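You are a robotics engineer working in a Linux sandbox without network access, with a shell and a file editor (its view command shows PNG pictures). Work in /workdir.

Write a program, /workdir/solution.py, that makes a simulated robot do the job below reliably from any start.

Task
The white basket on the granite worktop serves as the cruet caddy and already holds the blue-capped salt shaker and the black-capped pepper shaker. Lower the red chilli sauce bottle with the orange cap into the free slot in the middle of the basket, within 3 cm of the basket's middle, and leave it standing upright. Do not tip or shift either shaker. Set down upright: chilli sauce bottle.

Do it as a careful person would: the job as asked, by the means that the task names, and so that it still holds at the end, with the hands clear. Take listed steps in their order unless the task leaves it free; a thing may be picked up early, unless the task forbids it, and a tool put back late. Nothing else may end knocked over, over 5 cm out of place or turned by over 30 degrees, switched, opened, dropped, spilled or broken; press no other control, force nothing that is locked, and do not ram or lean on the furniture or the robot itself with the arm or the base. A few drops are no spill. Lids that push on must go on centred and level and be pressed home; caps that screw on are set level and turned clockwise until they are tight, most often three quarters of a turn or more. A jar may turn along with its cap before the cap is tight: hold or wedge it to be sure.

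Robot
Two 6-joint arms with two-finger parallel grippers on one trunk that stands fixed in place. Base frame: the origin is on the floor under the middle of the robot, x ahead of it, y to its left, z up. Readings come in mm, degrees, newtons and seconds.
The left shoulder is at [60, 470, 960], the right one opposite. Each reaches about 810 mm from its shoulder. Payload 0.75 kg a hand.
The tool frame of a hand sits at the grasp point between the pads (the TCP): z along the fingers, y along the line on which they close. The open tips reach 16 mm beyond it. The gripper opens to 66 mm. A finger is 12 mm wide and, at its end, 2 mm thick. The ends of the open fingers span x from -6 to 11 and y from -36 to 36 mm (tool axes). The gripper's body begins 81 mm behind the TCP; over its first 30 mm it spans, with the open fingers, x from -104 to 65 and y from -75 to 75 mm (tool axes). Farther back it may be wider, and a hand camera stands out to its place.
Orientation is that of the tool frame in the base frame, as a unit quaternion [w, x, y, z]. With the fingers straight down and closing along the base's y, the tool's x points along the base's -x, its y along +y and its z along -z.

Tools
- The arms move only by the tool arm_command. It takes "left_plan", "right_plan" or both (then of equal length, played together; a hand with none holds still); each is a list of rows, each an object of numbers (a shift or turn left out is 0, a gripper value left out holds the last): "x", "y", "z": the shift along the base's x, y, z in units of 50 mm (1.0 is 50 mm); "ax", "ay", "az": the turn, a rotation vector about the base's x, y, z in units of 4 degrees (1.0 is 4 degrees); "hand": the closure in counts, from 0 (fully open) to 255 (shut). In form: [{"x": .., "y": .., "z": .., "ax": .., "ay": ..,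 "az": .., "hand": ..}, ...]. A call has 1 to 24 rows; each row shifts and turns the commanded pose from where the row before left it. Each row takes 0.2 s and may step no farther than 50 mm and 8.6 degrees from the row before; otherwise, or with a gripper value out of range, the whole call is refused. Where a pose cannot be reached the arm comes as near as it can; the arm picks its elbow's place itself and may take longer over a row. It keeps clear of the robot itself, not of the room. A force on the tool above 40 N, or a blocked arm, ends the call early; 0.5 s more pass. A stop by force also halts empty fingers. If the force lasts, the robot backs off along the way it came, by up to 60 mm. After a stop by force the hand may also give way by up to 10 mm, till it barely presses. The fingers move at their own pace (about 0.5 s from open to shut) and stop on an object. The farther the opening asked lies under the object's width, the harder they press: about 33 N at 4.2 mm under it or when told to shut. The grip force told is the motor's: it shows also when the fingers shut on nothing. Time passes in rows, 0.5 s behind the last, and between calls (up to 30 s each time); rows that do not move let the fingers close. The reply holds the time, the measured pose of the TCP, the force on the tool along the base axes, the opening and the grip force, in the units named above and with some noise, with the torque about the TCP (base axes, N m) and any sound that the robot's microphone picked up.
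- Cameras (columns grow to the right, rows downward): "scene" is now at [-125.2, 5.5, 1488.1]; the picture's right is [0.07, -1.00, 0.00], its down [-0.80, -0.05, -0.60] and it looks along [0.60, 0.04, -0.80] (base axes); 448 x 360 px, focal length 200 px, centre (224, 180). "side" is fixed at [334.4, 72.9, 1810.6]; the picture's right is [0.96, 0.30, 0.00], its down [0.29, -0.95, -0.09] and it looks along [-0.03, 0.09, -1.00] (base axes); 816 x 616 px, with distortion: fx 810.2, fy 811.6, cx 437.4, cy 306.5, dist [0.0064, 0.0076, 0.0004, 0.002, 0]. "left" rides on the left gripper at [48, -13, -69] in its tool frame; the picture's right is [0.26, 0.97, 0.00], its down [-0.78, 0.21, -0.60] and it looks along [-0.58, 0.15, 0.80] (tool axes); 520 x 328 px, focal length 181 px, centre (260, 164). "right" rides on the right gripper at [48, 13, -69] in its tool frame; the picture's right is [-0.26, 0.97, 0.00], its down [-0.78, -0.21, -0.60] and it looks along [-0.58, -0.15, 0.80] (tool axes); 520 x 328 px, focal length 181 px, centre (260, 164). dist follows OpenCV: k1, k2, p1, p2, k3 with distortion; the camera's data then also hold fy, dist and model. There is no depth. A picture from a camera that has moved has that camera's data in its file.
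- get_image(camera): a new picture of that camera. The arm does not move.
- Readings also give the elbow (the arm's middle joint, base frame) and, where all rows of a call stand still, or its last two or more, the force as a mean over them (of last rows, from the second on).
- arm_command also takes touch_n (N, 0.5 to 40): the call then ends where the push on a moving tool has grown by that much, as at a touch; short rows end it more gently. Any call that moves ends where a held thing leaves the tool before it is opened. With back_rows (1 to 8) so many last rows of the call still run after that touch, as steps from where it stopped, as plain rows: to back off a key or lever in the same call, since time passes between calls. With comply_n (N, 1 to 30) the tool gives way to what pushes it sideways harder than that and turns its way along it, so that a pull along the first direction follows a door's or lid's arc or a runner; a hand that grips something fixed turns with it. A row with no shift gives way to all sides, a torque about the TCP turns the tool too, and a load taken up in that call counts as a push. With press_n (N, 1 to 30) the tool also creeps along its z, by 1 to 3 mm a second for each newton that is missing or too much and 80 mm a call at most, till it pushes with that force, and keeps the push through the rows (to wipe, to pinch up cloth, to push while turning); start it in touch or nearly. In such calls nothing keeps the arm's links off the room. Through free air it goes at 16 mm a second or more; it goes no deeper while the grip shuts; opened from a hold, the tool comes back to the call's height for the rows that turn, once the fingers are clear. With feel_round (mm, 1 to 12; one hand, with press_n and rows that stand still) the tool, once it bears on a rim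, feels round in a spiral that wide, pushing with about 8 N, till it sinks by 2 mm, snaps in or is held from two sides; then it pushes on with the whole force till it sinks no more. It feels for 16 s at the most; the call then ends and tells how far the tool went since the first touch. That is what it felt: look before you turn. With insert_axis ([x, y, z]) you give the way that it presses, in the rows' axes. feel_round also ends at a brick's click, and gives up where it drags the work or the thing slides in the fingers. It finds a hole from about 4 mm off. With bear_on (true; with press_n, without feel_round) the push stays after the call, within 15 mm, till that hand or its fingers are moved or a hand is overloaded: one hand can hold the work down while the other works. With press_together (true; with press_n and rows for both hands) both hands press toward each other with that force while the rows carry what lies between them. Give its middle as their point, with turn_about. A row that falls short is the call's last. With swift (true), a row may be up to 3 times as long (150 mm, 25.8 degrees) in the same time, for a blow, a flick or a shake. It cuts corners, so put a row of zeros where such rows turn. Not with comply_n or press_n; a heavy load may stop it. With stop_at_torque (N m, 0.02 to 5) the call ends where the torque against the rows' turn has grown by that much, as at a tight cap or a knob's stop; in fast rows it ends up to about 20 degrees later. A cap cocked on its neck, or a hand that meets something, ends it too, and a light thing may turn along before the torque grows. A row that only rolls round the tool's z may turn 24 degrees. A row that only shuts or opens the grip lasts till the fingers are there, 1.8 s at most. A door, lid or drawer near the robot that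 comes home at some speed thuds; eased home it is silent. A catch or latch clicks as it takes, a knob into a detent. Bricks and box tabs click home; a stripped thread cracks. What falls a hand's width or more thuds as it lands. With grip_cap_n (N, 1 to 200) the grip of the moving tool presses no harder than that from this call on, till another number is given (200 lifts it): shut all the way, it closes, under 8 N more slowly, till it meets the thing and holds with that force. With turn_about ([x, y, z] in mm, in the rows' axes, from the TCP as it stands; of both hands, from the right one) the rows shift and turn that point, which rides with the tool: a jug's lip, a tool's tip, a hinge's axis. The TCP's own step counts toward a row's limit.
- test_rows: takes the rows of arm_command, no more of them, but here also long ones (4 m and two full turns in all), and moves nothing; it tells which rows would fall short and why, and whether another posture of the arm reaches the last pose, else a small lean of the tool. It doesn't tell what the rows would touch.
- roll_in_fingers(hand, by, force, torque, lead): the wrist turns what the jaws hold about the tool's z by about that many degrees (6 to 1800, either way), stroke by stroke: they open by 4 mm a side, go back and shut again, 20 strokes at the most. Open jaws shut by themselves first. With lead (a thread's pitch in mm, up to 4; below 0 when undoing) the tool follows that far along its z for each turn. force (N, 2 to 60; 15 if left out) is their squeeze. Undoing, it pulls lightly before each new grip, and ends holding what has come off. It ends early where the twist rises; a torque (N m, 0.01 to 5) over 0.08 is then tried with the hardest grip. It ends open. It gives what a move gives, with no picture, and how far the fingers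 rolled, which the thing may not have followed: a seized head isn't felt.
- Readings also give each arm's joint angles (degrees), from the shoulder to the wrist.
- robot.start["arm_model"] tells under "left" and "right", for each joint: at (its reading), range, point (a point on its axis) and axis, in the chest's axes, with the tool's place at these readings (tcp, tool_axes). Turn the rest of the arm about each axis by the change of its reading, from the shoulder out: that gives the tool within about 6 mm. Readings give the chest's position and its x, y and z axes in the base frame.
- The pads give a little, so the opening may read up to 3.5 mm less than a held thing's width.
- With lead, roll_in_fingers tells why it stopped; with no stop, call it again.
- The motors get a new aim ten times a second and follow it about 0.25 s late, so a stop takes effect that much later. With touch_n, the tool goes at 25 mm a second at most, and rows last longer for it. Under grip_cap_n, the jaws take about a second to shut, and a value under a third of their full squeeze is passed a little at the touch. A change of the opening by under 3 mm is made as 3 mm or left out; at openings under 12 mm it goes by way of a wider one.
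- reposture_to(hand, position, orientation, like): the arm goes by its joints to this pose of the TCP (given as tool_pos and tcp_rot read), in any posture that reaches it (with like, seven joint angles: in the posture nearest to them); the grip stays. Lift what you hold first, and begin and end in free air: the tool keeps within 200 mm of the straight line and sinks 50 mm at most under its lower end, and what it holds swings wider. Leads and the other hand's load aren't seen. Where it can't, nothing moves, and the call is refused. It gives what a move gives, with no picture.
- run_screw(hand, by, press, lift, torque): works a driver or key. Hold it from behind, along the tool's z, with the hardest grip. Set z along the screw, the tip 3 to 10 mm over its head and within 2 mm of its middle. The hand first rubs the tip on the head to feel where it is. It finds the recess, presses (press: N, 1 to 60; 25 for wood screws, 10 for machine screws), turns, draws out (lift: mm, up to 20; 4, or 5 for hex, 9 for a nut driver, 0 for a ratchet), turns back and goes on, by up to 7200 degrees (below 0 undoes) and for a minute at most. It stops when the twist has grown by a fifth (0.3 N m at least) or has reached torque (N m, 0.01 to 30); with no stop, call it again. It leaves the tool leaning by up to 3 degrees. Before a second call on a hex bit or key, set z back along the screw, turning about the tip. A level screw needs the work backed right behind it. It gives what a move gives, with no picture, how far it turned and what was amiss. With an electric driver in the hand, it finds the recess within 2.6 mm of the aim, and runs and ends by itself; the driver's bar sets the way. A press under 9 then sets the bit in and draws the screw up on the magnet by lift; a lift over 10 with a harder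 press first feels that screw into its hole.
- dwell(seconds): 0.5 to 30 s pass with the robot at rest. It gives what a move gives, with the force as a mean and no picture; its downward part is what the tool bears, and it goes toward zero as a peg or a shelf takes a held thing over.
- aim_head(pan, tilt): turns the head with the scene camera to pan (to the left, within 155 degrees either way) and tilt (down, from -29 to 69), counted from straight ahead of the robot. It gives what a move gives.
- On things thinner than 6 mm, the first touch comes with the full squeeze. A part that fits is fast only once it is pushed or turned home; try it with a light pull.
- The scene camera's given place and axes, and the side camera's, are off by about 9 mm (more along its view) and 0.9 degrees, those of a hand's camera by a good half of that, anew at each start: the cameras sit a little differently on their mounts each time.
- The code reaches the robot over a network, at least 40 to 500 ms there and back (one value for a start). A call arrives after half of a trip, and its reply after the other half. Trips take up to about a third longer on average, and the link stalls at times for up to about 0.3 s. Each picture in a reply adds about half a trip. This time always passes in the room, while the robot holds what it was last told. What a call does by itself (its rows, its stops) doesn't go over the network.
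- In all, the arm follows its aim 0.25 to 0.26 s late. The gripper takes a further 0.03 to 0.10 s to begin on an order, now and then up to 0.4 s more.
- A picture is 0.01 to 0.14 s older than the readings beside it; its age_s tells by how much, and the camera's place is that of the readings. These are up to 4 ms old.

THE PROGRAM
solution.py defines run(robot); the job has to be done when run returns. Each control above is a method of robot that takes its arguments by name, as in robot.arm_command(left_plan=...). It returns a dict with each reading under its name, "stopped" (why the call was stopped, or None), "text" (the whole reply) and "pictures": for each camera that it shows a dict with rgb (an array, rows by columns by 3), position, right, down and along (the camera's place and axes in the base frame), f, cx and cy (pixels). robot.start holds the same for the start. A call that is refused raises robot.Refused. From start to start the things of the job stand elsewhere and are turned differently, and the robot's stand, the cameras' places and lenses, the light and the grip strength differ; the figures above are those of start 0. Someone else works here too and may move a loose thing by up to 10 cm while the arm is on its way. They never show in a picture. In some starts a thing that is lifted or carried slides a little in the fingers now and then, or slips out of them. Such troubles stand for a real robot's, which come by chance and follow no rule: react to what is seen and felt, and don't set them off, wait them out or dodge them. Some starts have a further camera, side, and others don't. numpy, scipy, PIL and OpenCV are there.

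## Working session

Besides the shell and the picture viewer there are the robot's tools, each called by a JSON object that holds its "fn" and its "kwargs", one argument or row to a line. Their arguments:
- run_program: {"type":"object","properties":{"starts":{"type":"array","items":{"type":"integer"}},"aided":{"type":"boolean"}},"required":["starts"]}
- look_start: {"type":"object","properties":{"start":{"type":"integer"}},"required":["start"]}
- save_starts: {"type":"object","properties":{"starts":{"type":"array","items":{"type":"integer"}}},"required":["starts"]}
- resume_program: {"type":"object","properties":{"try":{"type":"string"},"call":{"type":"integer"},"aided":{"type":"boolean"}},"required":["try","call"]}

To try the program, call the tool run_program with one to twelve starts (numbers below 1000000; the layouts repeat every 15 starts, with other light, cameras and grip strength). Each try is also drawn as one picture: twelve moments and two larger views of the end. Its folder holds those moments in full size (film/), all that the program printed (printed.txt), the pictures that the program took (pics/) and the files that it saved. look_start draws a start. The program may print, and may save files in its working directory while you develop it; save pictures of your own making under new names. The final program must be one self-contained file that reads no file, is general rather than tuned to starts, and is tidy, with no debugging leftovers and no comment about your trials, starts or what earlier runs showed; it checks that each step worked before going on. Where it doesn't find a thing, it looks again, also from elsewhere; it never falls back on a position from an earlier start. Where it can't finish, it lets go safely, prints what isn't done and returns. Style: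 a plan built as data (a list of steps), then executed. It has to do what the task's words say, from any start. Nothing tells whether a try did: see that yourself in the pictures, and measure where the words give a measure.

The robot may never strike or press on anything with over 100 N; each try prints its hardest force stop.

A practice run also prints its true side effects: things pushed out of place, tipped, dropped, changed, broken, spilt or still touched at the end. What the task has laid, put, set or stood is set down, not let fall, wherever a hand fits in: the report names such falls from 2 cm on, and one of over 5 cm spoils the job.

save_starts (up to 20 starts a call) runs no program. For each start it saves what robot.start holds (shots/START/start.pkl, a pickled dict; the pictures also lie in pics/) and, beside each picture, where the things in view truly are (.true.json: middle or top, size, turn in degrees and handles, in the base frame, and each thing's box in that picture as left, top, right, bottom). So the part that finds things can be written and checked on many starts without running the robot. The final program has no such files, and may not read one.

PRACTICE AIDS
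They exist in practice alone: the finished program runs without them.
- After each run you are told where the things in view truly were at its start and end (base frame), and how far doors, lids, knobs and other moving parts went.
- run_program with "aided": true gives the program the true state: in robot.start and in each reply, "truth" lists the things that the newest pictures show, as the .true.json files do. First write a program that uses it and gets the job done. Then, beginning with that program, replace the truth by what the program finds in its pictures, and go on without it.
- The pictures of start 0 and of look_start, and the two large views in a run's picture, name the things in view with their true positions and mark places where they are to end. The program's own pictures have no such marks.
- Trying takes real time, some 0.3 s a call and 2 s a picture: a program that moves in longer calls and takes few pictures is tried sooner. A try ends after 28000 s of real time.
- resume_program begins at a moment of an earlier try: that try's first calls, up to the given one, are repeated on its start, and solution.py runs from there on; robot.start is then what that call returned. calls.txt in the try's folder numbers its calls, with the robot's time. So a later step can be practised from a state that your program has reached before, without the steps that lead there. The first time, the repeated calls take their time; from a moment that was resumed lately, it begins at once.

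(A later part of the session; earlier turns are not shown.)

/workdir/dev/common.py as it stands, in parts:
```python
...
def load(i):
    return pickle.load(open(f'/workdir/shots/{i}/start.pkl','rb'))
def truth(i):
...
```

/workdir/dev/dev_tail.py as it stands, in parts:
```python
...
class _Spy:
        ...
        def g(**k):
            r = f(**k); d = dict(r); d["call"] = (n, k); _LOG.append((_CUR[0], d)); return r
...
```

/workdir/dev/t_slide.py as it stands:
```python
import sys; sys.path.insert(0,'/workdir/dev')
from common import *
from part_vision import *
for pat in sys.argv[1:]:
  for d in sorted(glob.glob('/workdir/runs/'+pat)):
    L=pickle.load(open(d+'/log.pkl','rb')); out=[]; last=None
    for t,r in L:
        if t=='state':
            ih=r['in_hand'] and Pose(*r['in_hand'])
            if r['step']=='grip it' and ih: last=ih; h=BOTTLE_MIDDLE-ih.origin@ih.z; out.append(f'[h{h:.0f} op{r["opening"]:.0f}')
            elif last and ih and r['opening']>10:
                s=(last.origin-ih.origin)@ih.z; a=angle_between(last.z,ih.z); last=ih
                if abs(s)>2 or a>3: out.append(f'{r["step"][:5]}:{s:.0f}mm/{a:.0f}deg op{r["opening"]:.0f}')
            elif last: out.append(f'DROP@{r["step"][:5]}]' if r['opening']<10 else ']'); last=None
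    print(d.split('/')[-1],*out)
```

```bash
cd /workdir/dev; python show2.py 011_start113 011_start119 | cut -c1-230; python t_slide.py '011*'; cat show2.py | head -40
```

```text
===== 011_start113
clear the view ok  t   3 op 66 foot None lean None q567 [1, 65, -1]
find the bottl ok  t   4 op 66 foot [443, 136, 880] lean 0 q567 [1, 65, -1] r1.80 r1.82 r1.62 r1.33
   grip 158.0 pitch [0.62, -0.54, -0.57] roll 0 basket [600, 206]
look at the bo ok  t   8 op 66 foot [417, 140, 880] lean 0 q567 [-1, 29, 1] c1.62
come close to  ok  t  11 op 66 foot [415, 143, 880] lean 0 q567 [-1, 23, 4] c1.70
put the finger ok  t  14 op 66 foot [415, 141, 880] lean 0 q567 [0, 18, 2] c1.69
grip it        ok  t  16 op 27 foot [418, 142, 880] lean 0 q567 [1, 17, 2] inh [1, 0, -5] c1.53
lift it        ok  t  21 op 27 foot [418, 140, 1008] lean 0 q567 [0, 43, 3] inh [1, 0, -5] c1.59
carry it over  ok  t  26 op 27 foot [572, 212, 1013] lean 0 q567 [-1, 48, 5] inh [1, 0, -5] c1.60
line it up wit ok  t  46 op 27 foot [548, 204, 1012] lean 0 q567 [0, 47, 3] inh [1, 0, -5] l1.47 c1.64 l1.39 c1.64 l1.45 c1.62 l1.42 c1.59 l1.40 c1.62
lower it betwe ok  t  50 op 27 foot [549, 203, 933] lean 0 q567 [0, 32, 3] inh [1, 0, -5] c1.59 l1.36
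set it down    ok  t  57 op 27 foot [556, 204, 883] lean 1 q567 [0, 22, 3] inh [1, 0, -5] c1.64 c1.65 c1.64
let go         ok  t  59 op 66 foot [556, 204, 883] lean 1 q567 [1, 22, 2]
withdraw the h ok  t  61 op 66 foot [556, 204, 883] lean 1 q567 [1, 29, 3]
check that it  ok  t  61 op 66 foot [556, 204, 883] lean 1 q567 [1, 29, 3] c1.74
take the hand  ok  t  66 op 66 foot [556, 204, 883] lean 1 q567 [4, 70, -1]
check that it  ok  t  67 op 66 foot [556, 204, 883] lean 1 q567 [4, 70, -1] r1.48 r1.46
===== 011_start119
clear the view ok  t   3 op 66 foot None lean None q567 [1, 65, -1]
find the bottl ok  t   4 op 66 foot [343, 195, 880] lean 0 q567 [1, 65, -1] r1.75 r1.53 r1.51 r1.26
   grip 158.0 pitch [0.55, -0.53, -0.64] roll 0 basket [539, 129]
look at the bo ok  t   8 op 66 foot [342, 207, 880] lean 0 q567 [0, 42, 0] c1.74
come close to  ok  t  10 op 66 foot [338, 209, 880] lean 0 q567 [0, 35, -3] c1.71
put the finger ok  t  14 op 66 foot [338, 210, 880] lean 0 q567 [0, 24, -3] c1.66
grip it        ok  t  16 op 26 foot [338, 209, 880] lean 1 q567 [0, 24, -3] inh [1, 0, -9] c1.65
      rows 13 [  1.  -1. 132.] -> [346, 200, 1159] F [-2, -1, 1] stopped in row 13 (left hand): the held thing left the tool;
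lift it        BAD t  20 op  0 foot [339, 206, 1008] lean 1 q567 [0, 50, -3] inh [1, 0, -9]
let go         ok  t  22 op 66 foot [338, 210, 880] lean 0 q567 [1, 50, -4]
clear the view ok  t  25 op 66 foot [338, 210, 880] lean 0 q567 [-4, 66, 2]
find the bottl ok  t  26 op 66 foot [344, 180, 880] lean 0 q567 [-4, 66, 2] r1.80 r1.53 r1.46 r1.25
   grip 158.0 pitch [0.54, -0.55, -0.64] roll 0 basket [539, 129]
look at the bo ok  t  29 op 66 foot [341, 192, 880] lean 0 q567 [0, 44, -3] c1.77
come close to  ok  t  32 op 66 foot [338, 194, 880] lean 0 q567 [1, 34, -4] c1.72
put the finger ok  t  35 op 66 foot [338, 195, 880] lean 0 q567 [1, 24, -4] c1.68
grip it        ok  t  37 op 26 foot [338, 192, 880] lean 1 q567 [0, 23, -3] inh [2, 0, -9] c1.65
      rows 12 [  1.  -3. 132.] -> [345, 182, 1128] F [0, -1, 2] stopped in row 8 (left hand): the held thing left the tool; 
lift it        BAD t  40 op  0 foot [339, 189, 976] lean 0 q567 [0, 44, -3] inh [2, 0, -9]
let go         ok  t  42 op 66 foot [338, 195, 880] lean 0 q567 [0, 44, -3]
clear the view ok  t  45 op 66 foot [338, 195, 880] lean 0 q567 [-4, 66, 2]
find the bottl ok  t  46 op 66 foot [350, 171, 880] lean 0 q567 [-4, 66, 2] r1.75 r1.55 r1.48 r1.23
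   grip 158.0 pitch [0.53, -0.55, -0.64] roll 0 basket [539, 129]
look at the bo ok  t  50 op 66 foot [349, 182, 880] lean 0 q567 [0, 42, -2] c1.73
come close to  ok  t  52 op 66 foot [346, 184, 880] lean 0 q567 [0, 36, -3] c1.73
put the finger ok  t  60 op 66 foot [344, 186, 880] lean 0 q567 [0, 23, -2] c1.72 c1.71 c1.75
grip it        ok  t  62 op 28 foot [345, 185, 880] lean 1 q567 [0, 23, -2] inh [1, 0, -8] c1.69
lift it        ok  t  65 op 28 foot [346, 181, 1014] lean 1 q567 [0, 50, -2] inh [1, 0, -7] c1.74
carry it over  ok  t  70 op 26 foot [536, 142, 1010] lean 3 q567 [0, 55, -3] inh [5, 0, -9] c1.62
line it up wit ok  t  71 op 26 foot [536, 142, 1011] lean 3 q567 [0, 55, -3] inh [5, 0, -9] l1.42
lower it betwe ok  t  76 op 26 foot [532, 145, 935] lean 0 q567 [0, 45, -2] inh [5, 0, -9] c1.64 l1.39
set it down    ok  t  83 op 26 foot [534, 148, 885] lean 1 q567 [0, 28, -4] inh [5, 0, -9] c1.63 c1.70 c1.66
let go         ok  t  85 op 66 foot [534, 148, 885] lean 1 q567 [-1, 28, -4]
withdraw the h ok  t  88 op 66 foot [534, 148, 885] lean 1 q567 [-1, 35, -4]
check that it  ok  t  88 op 66 foot [534, 148, 885] lean 1 q567 [-1, 35, -4] c1.68
take the hand  ok  t  93 op 66 foot [534, 148, 885] lean 1 q567 [-3, 67, 1]
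check that it  ok  t  94 op 66 foot [534, 148, 885] lean 1 q567 [-3, 67, 0] r1.45 r1.45
011_start110 [h151 op29 ]
011_start111 [h156 op26 ]
011_start112 [h151 op28 lift :1mm/3deg op26 ]
011_start113 [h156 op27 ]
011_start114 [h152 op28 ]
011_start115 [h154 op27 set i:0mm/4deg op26 ]
011_start116 [h156 op26 ]
011_start117 [h155 op28 ]
011_start118 [h157 op26 ]
011_start119 [h153 op26 DROP@lift ] [h153 op26 DROP@lift ] [h154 op28 carry:2mm/2deg op26 set i:-0mm/3deg op26 ]
011_start120 [h156 op26 ]
011_start121 [h154 op27 ]
import pickle, sys, numpy as np
sys.path.insert(0,'/workdir/dev')
from part_vision import *
np.set_printoptions(precision=0,suppress=True,linewidth=200)
verbose='-v' in sys.argv
def I(v): return None if v is None else np.round(v).astype(int).tolist()
for d in [a for a in sys.argv[1:] if a[0]!='-']:
    L=pickle.load(open(f'/workdir/runs/{d}/log.pkl','rb')); print('=====',d); sc=[]
    for t,r in L:
        if t in('close','level','resting'): sc.append(f"{t[0]}{r['like']+r['out']:.2f}")
        elif t=='state':
            if r['calls']==0 and r['ok'] and r['step']!='choose the grip': continue
            ih=r['in_hand'] and Pose(*r['in_hand']); b=r['bottle'] and Pose(*r['bottle'])
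            if r['step']=='choose the grip': print('   grip',r['grip'][0],'pitch',r['pitch'],'roll',round(r['roll']),'basket',I(r['basket'][0][:2])); continue
            print(f"{r['step'][:14]:14s} {'ok ' if r['ok'] else 'BAD'} t{r['t']:4.0f} op{r['opening']:3.0f}", 'foot',b and I(bottle_point(b,0)),'lean',b and round(lean_of(b)),'q567',I(r['joints'][4:]),*(['inh',I(bottle_point(ih,r['grip'][0]))] if ih else []),*sc); sc=[]
        elif 'call' in r and r['call'][0] in('arm_command','reposture_to') and (verbose or r['stopped']):
            k=r['call'][1]; rows=k.get('left_plan') or k.get('right_plan') or []
            dsum=np.array([sum(x.get(a,0) for x in rows) for a in 'xyz'])*50
            print('      rows',len(rows),dsum,'->',I(r['left_tool_pos']),'F',I(r['left_wrist_force']),(r['stopped'] or '')[:60])
```

```bash
cd /workdir/dev; python show2.py -v 011_start113 | sed -n 14,50p | cut -c1-230; python - <<'E'
import pickle,numpy as np
L=pickle.load(open('../runs/011_start113/log.pkl','rb'))
for t,r in L:
    if t=='level': print(r['step'],np.round(r['pose'][0]),np.round(r['expected'][0]))
E
```

```text
grip it        ok  t  16 op 27 foot [418, 142, 880] lean 0 q567 [1, 17, 2] inh [1, 0, -5] c1.53
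      rows 13 [  1.  -1. 132.] -> [427, 134, 1148] F [-1, 2, -11] 
      rows 3 [-6.  4. 16.] -> [422, 136, 1160] F [2, -2, -9] 
lift it        ok  t  21 op 27 foot [418, 140, 1008] lean 0 q567 [0, 43, 3] inh [1, 0, -5] c1.59
      rows 16 [154.  72.   4.] -> [572, 212, 1178] F [-17, 6, -13] 
      rows 3 [  5.  -3. -14.] -> [577, 210, 1165] F [-16, 9, -12] 
carry it over  ok  t  26 op 27 foot [572, 212, 1013] lean 0 q567 [-1, 48, 5] inh [1, 0, -5] c1.60
      rows 4 [-30. -11.  -1.] -> [555, 197, 1148] F [18, -10, 5] 
      rows 3 [-7.  3. 16.] -> [548, 198, 1164] F [11, -8, -2] 
      rows 3 [-11.  10.  -1.] -> [537, 208, 1166] F [17, -9, 6] 
      rows 3 [ 15. -10.  -2.] -> [545, 204, 1179] F [-14, 8, -12] 
      rows 3 [  6.  -5. -15.] -> [550, 198, 1164] F [-14, 8, -12] 
      rows 3 [-14.   5.  -0.] -> [544, 200, 1148] F [18, -10, 5] 
      rows 3 [-7.  4. 16.] -> [536, 202, 1165] F [17, -10, 6] 
      rows 3 [17. -2. -1.] -> [545, 204, 1178] F [-14, 8, -12] 
      rows 3 [  8.  -3. -14.] -> [553, 201, 1164] F [-15, 7, -12] 
line it up wit ok  t  46 op 27 foot [548, 204, 1012] lean 0 q567 [0, 47, 3] inh [1, 0, -5] l1.47 c1.64 l1.39 c1.64 l1.45 c1.62 l1.42 c1.59 l1.40 c1.62
      rows 10 [ -0.  -0. -78.] -> [554, 201, 1086] F [6, -4, 3] 
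lower it betwe ok  t  50 op 27 foot [549, 203, 933] lean 0 q567 [0, 32, 3] inh [1, 0, -5] c1.59 l1.36
      rows 9 [  3.   2. -30.] -> [554, 204, 1062] F [1, 0, 4] 
      rows 9 [  2.  -1. -30.] -> [557, 203, 1035] F [0, -2, 5] 
      rows 3 [-1.  0. -6.] -> [558, 203, 1035] F [-3, 0, 6] 
set it down    ok  t  57 op 27 foot [556, 204, 883] lean 1 q567 [0, 22, 3] inh [1, 0, -5] c1.64 c1.65 c1.64
      rows 3 [0 0 0] -> [557, 203, 1030] F [0, -1, 4] 
let go         ok  t  59 op 66 foot [556, 204, 883] lean 1 q567 [1, 22, 2]
      rows 9 [-74.  37.  56.] -> [487, 239, 1073] F [13, -6, 1] 
withdraw the h ok  t  61 op 66 foot [556, 204, 883] lean 1 q567 [1, 29, 3]
check that it  ok  t  61 op 66 foot [556, 204, 883] lean 1 q567 [1, 29, 3] c1.74
      rows 4 [ 0.  0. 53.] -> [486, 240, 1120] F [2, 0, -8] 
      rows 13 [-186.  160.   46.] -> [301, 399, 1183] F [5, -4, 4] 
take the hand  ok  t  66 op 66 foot [556, 204, 883] lean 1 q567 [4, 70, -1]
check that it  ok  t  67 op 66 foot [556, 204, 883] lean 1 q567 [4, 70, -1] r1.48 r1.46
line it up with the slot [ 632.  216. 1098.] [ 572.  212. 1098.]
line it up with the slot [ 597.  202. 1098.] [ 543.  200. 1098.]
line it up with the slot [ 587.  215. 1099.] [ 533.  210. 1099.]
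line it up with the slot [ 601.  205. 1097.] [ 546.  200. 1097.]
line it up with the slot [ 583.  207. 1098.] [ 532.  205. 1098.]
lower it between the shakers [ 595.  204. 1018.] [ 549.  203. 1018.]
```

```bash
cd /workdir/dev; ls ../shots | head -20; ls ../shots/0 ../shots/0/pics; cat common.py | head -40; ls ../runs/011_start110
```

```text
0
1
10
11
12
13
14
15
16
17
18
19
2
3
4
5
6
7
8
9
../shots/0:
pics
start.pkl

../shots/0/pics:
000_left.json
000_left.png
000_left.true.json
000_right.json
000_right.png
000_right.true.json
000_scene.json
000_scene.png
000_scene.true.json
000_side.json
000_side.png
000_side.true.json
import pickle, json, glob, numpy as np
def load(i):
    return pickle.load(open(f'/workdir/shots/{i}/start.pkl','rb'))
def truth(i):
    seen={}
    for f in glob.glob(f'/workdir/shots/{i}/pics/*.true.json'):
        for o in json.load(open(f))['things']:
            if 'centre' not in o: continue
            n=o['name']
            if n=='lid' and o['size'][0]>60: n='oats lid'
            seen[n]=o
    return seen
def runlog(d):
    return pickle.load(open(f'/workdir/runs/{d}/log.pkl','rb'))
def pic(L,tag,k=0):
    r=[r for t,r in L if t==tag][k]; return list(r['pictures'].values())[0], r
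def reading_before(L,tag,k=0):
    last=None; n=0
    for t,r in L:
        if 'clock' in r: last=r
        if t==tag:
            if n==k: return last
            n+=1
def montage(ims,cols,path):
    from PIL import Image
    ims=list(ims)
    while len(ims)%cols: ims.append(ims[0]*0)
    Image.fromarray(np.vstack([np.hstack(ims[r*cols:r*cols+cols]) for r in range(len(ims)//cols)])).save(path)
def overlay(v,outline,pose,centre,half=(60,50),k=5,extra=()):
    import cv2
    u=np.round(v.project(np.array(centre,float))).astype(int); x0,y0=max(u[0]-half[0],0),max(u[1]-half[1],0)
    crop=np.zeros((2*half[1],2*half[0],3),np.uint8); c=v.rgb[y0:y0+2*half[1],x0:x0+2*half[0]]; crop[:c.shape[0],:c.shape[1]]=c
    im=cv2.resize(crop,None,fx=k,fy=k,interpolation=cv2.INTER_CUBIC)
    for o,p in ((outline,pose),)+tuple(extra):
        if p is None: continue
        for cue,pts,n in o(v,p):
            for q in v.project(p.place(pts)): cv2.circle(im,tuple(np.round((q-[x0,y0]+.5)*k-.5).astype(int)),1,(0,255,0),-1)
    return im
calls.txt
film
film.png
log.pkl
pics
printed.txt
solution.py
```

```bash
cd /workdir/dev; cat > t_moved.py <<'E'
import sys,glob,pickle,numpy as np,os
from common import *
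from part_vision import *
for d in sorted(glob.glob('/workdir/runs/'+sys.argv[1])):
    try: L=pickle.load(open(d+'/log.pkl','rb'))
    except Exception: continue
    n=int(d.split('start')[1]); T=truth(n%15)
    tb=np.array(T['chilli sauce bottle']['centre'][:2]); tk=np.array(T['white basket']['centre'][:2])
    st=[r for t,r in L if t=='state']
    def first(name):
        for r in st:
            if r['step'].startswith(name) and r['ok']: return r
    try:
        a=first('find the'); g=first('grip it'); c=first('look at the bottle'); s=first('set it down')
        print(os.path.basename(d),'survey',np.round(a['bottle'][0][:2]-tb),'close',np.round(c['bottle'][0][:2]-tb),'grip',np.round(g['bottle'][0][:2]-tb),'basket survey',np.round(a['basket'][0][:2]-tk),'final',s and np.round(s['basket'][0][:2]-tk),[r['step'][:10] for r in st if not r['ok']][:4])
    except Exception as e: print(d,'?',e)
E
python t_moved.py '0[01][016]_*'
```

```text
006_start104 survey [-16.   3.] close [ 1. -1.] grip [0. 2.] basket survey [-17.   2.] final [2. 1.] ['lift it', 'lift it']
006_start105 survey [7. 3.] close [-4.  3.] grip [ 2. -2.] basket survey [23. 18.] final None ['lift it', 'lift it', 'look at th', 'look at th']
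006_start106 survey [ 4. 21.] close [8. 5.] grip [2. 6.] basket survey [ 4. 23.] final [2. 7.] ['carry it o', 'put the bo', 'clear the ', 'put the bo']
006_start107 survey [-4. -2.] close [2. 7.] grip [4. 5.] basket survey [-3. -3.] final [6. 7.] ['lift it']
006_start108 survey [7. 1.] close [ -0. -11.] grip [ -7. -12.] basket survey [8. 1.] final [ -4. -10.] []
006_start109 survey [10. -8.] close [ 6. -2.] grip [ 5. -2.] basket survey [ 15. -10.] final [ 3. -1.] []
010_start0 survey [11. 12.] close [ 0. -1.] grip [ 1. -0.] basket survey [22. 20.] final None ['lift it', 'find the b', 'find the b', 'find the b']
010_start104 survey [-16.   3.] close [ 8. -5.] grip [-1. -1.] basket survey [-17.   2.] final [0. 2.] ['lift it', 'lift it']
010_start105 survey [7. 3.] close [-2.  1.] grip [2. 0.] basket survey [23. 18.] final [-2. -1.] ['lift it']
010_start107 survey [-4. -2.] close [6. 3.] grip [ 6. 10.] basket survey [-3. -3.] final [4. 9.] ['lift it']
010_start4 survey [-3. -0.] close [ 9. -6.] grip [ 3. -2.] basket survey [-2.  1.] final [ 2. -0.] ['lift it']
010_start7 survey [-4. -3.] close [5. 2.] grip [-1. -2.] basket survey [-8.  1.] final [4. 2.] []
011_start110 survey [ 5. 13.] close [-0. -2.] grip [-4. -5.] basket survey [ 8. 16.] final [-2. -5.] []
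011_start111 survey [ 9. -1.] close [4. 2.] grip [3. 2.] basket survey [12.  1.] final [-0.  1.] []
011_start112 survey [8. 1.] close [ 7. -0.] grip [ 1. -3.] basket survey [18.  9.] final [-4.  4.] []
011_start113 survey [35.  2.] close [9. 6.] grip [9. 8.] basket survey [58. 11.] final [10. 10.] []
011_start114 survey [-5. 16.] close [ 8. -7.] grip [ 2. -1.] basket survey [-4. 19.] final [ 4. -2.] []
011_start115 survey [-1. -2.] close [ 0. -4.] grip [-3. -2.] basket survey [-0.  1.] final [2. 1.] []
011_start116 survey [ 1. -7.] close [-11. -14.] grip [-8. -8.] basket survey [ 2. -9.] final [-3. -9.] []
011_start117 survey [-17.   3.] close [ 4. -3.] grip [-3. -2.] basket survey [-17.   4.] final [-0. -2.] []
011_start118 survey [-5.  6.] close [-4. -0.] grip [-3. -1.] basket survey [-3.  7.] final [-3.  0.] []
011_start119 survey [  7. -15.] close [ 6. -3.] grip [ 1. -0.] basket survey [ 11. -16.] final [4. 2.] ['lift it', 'lift it']
011_start120 survey [  3. -21.] close [ 0. -1.] grip [-0. -0.] basket survey [  6. -27.] final [4. 0.] []
011_start121 survey [-9.  6.] close [8. 4.] grip [4. 7.] basket survey [-8.  7.] final [5. 9.] []
```

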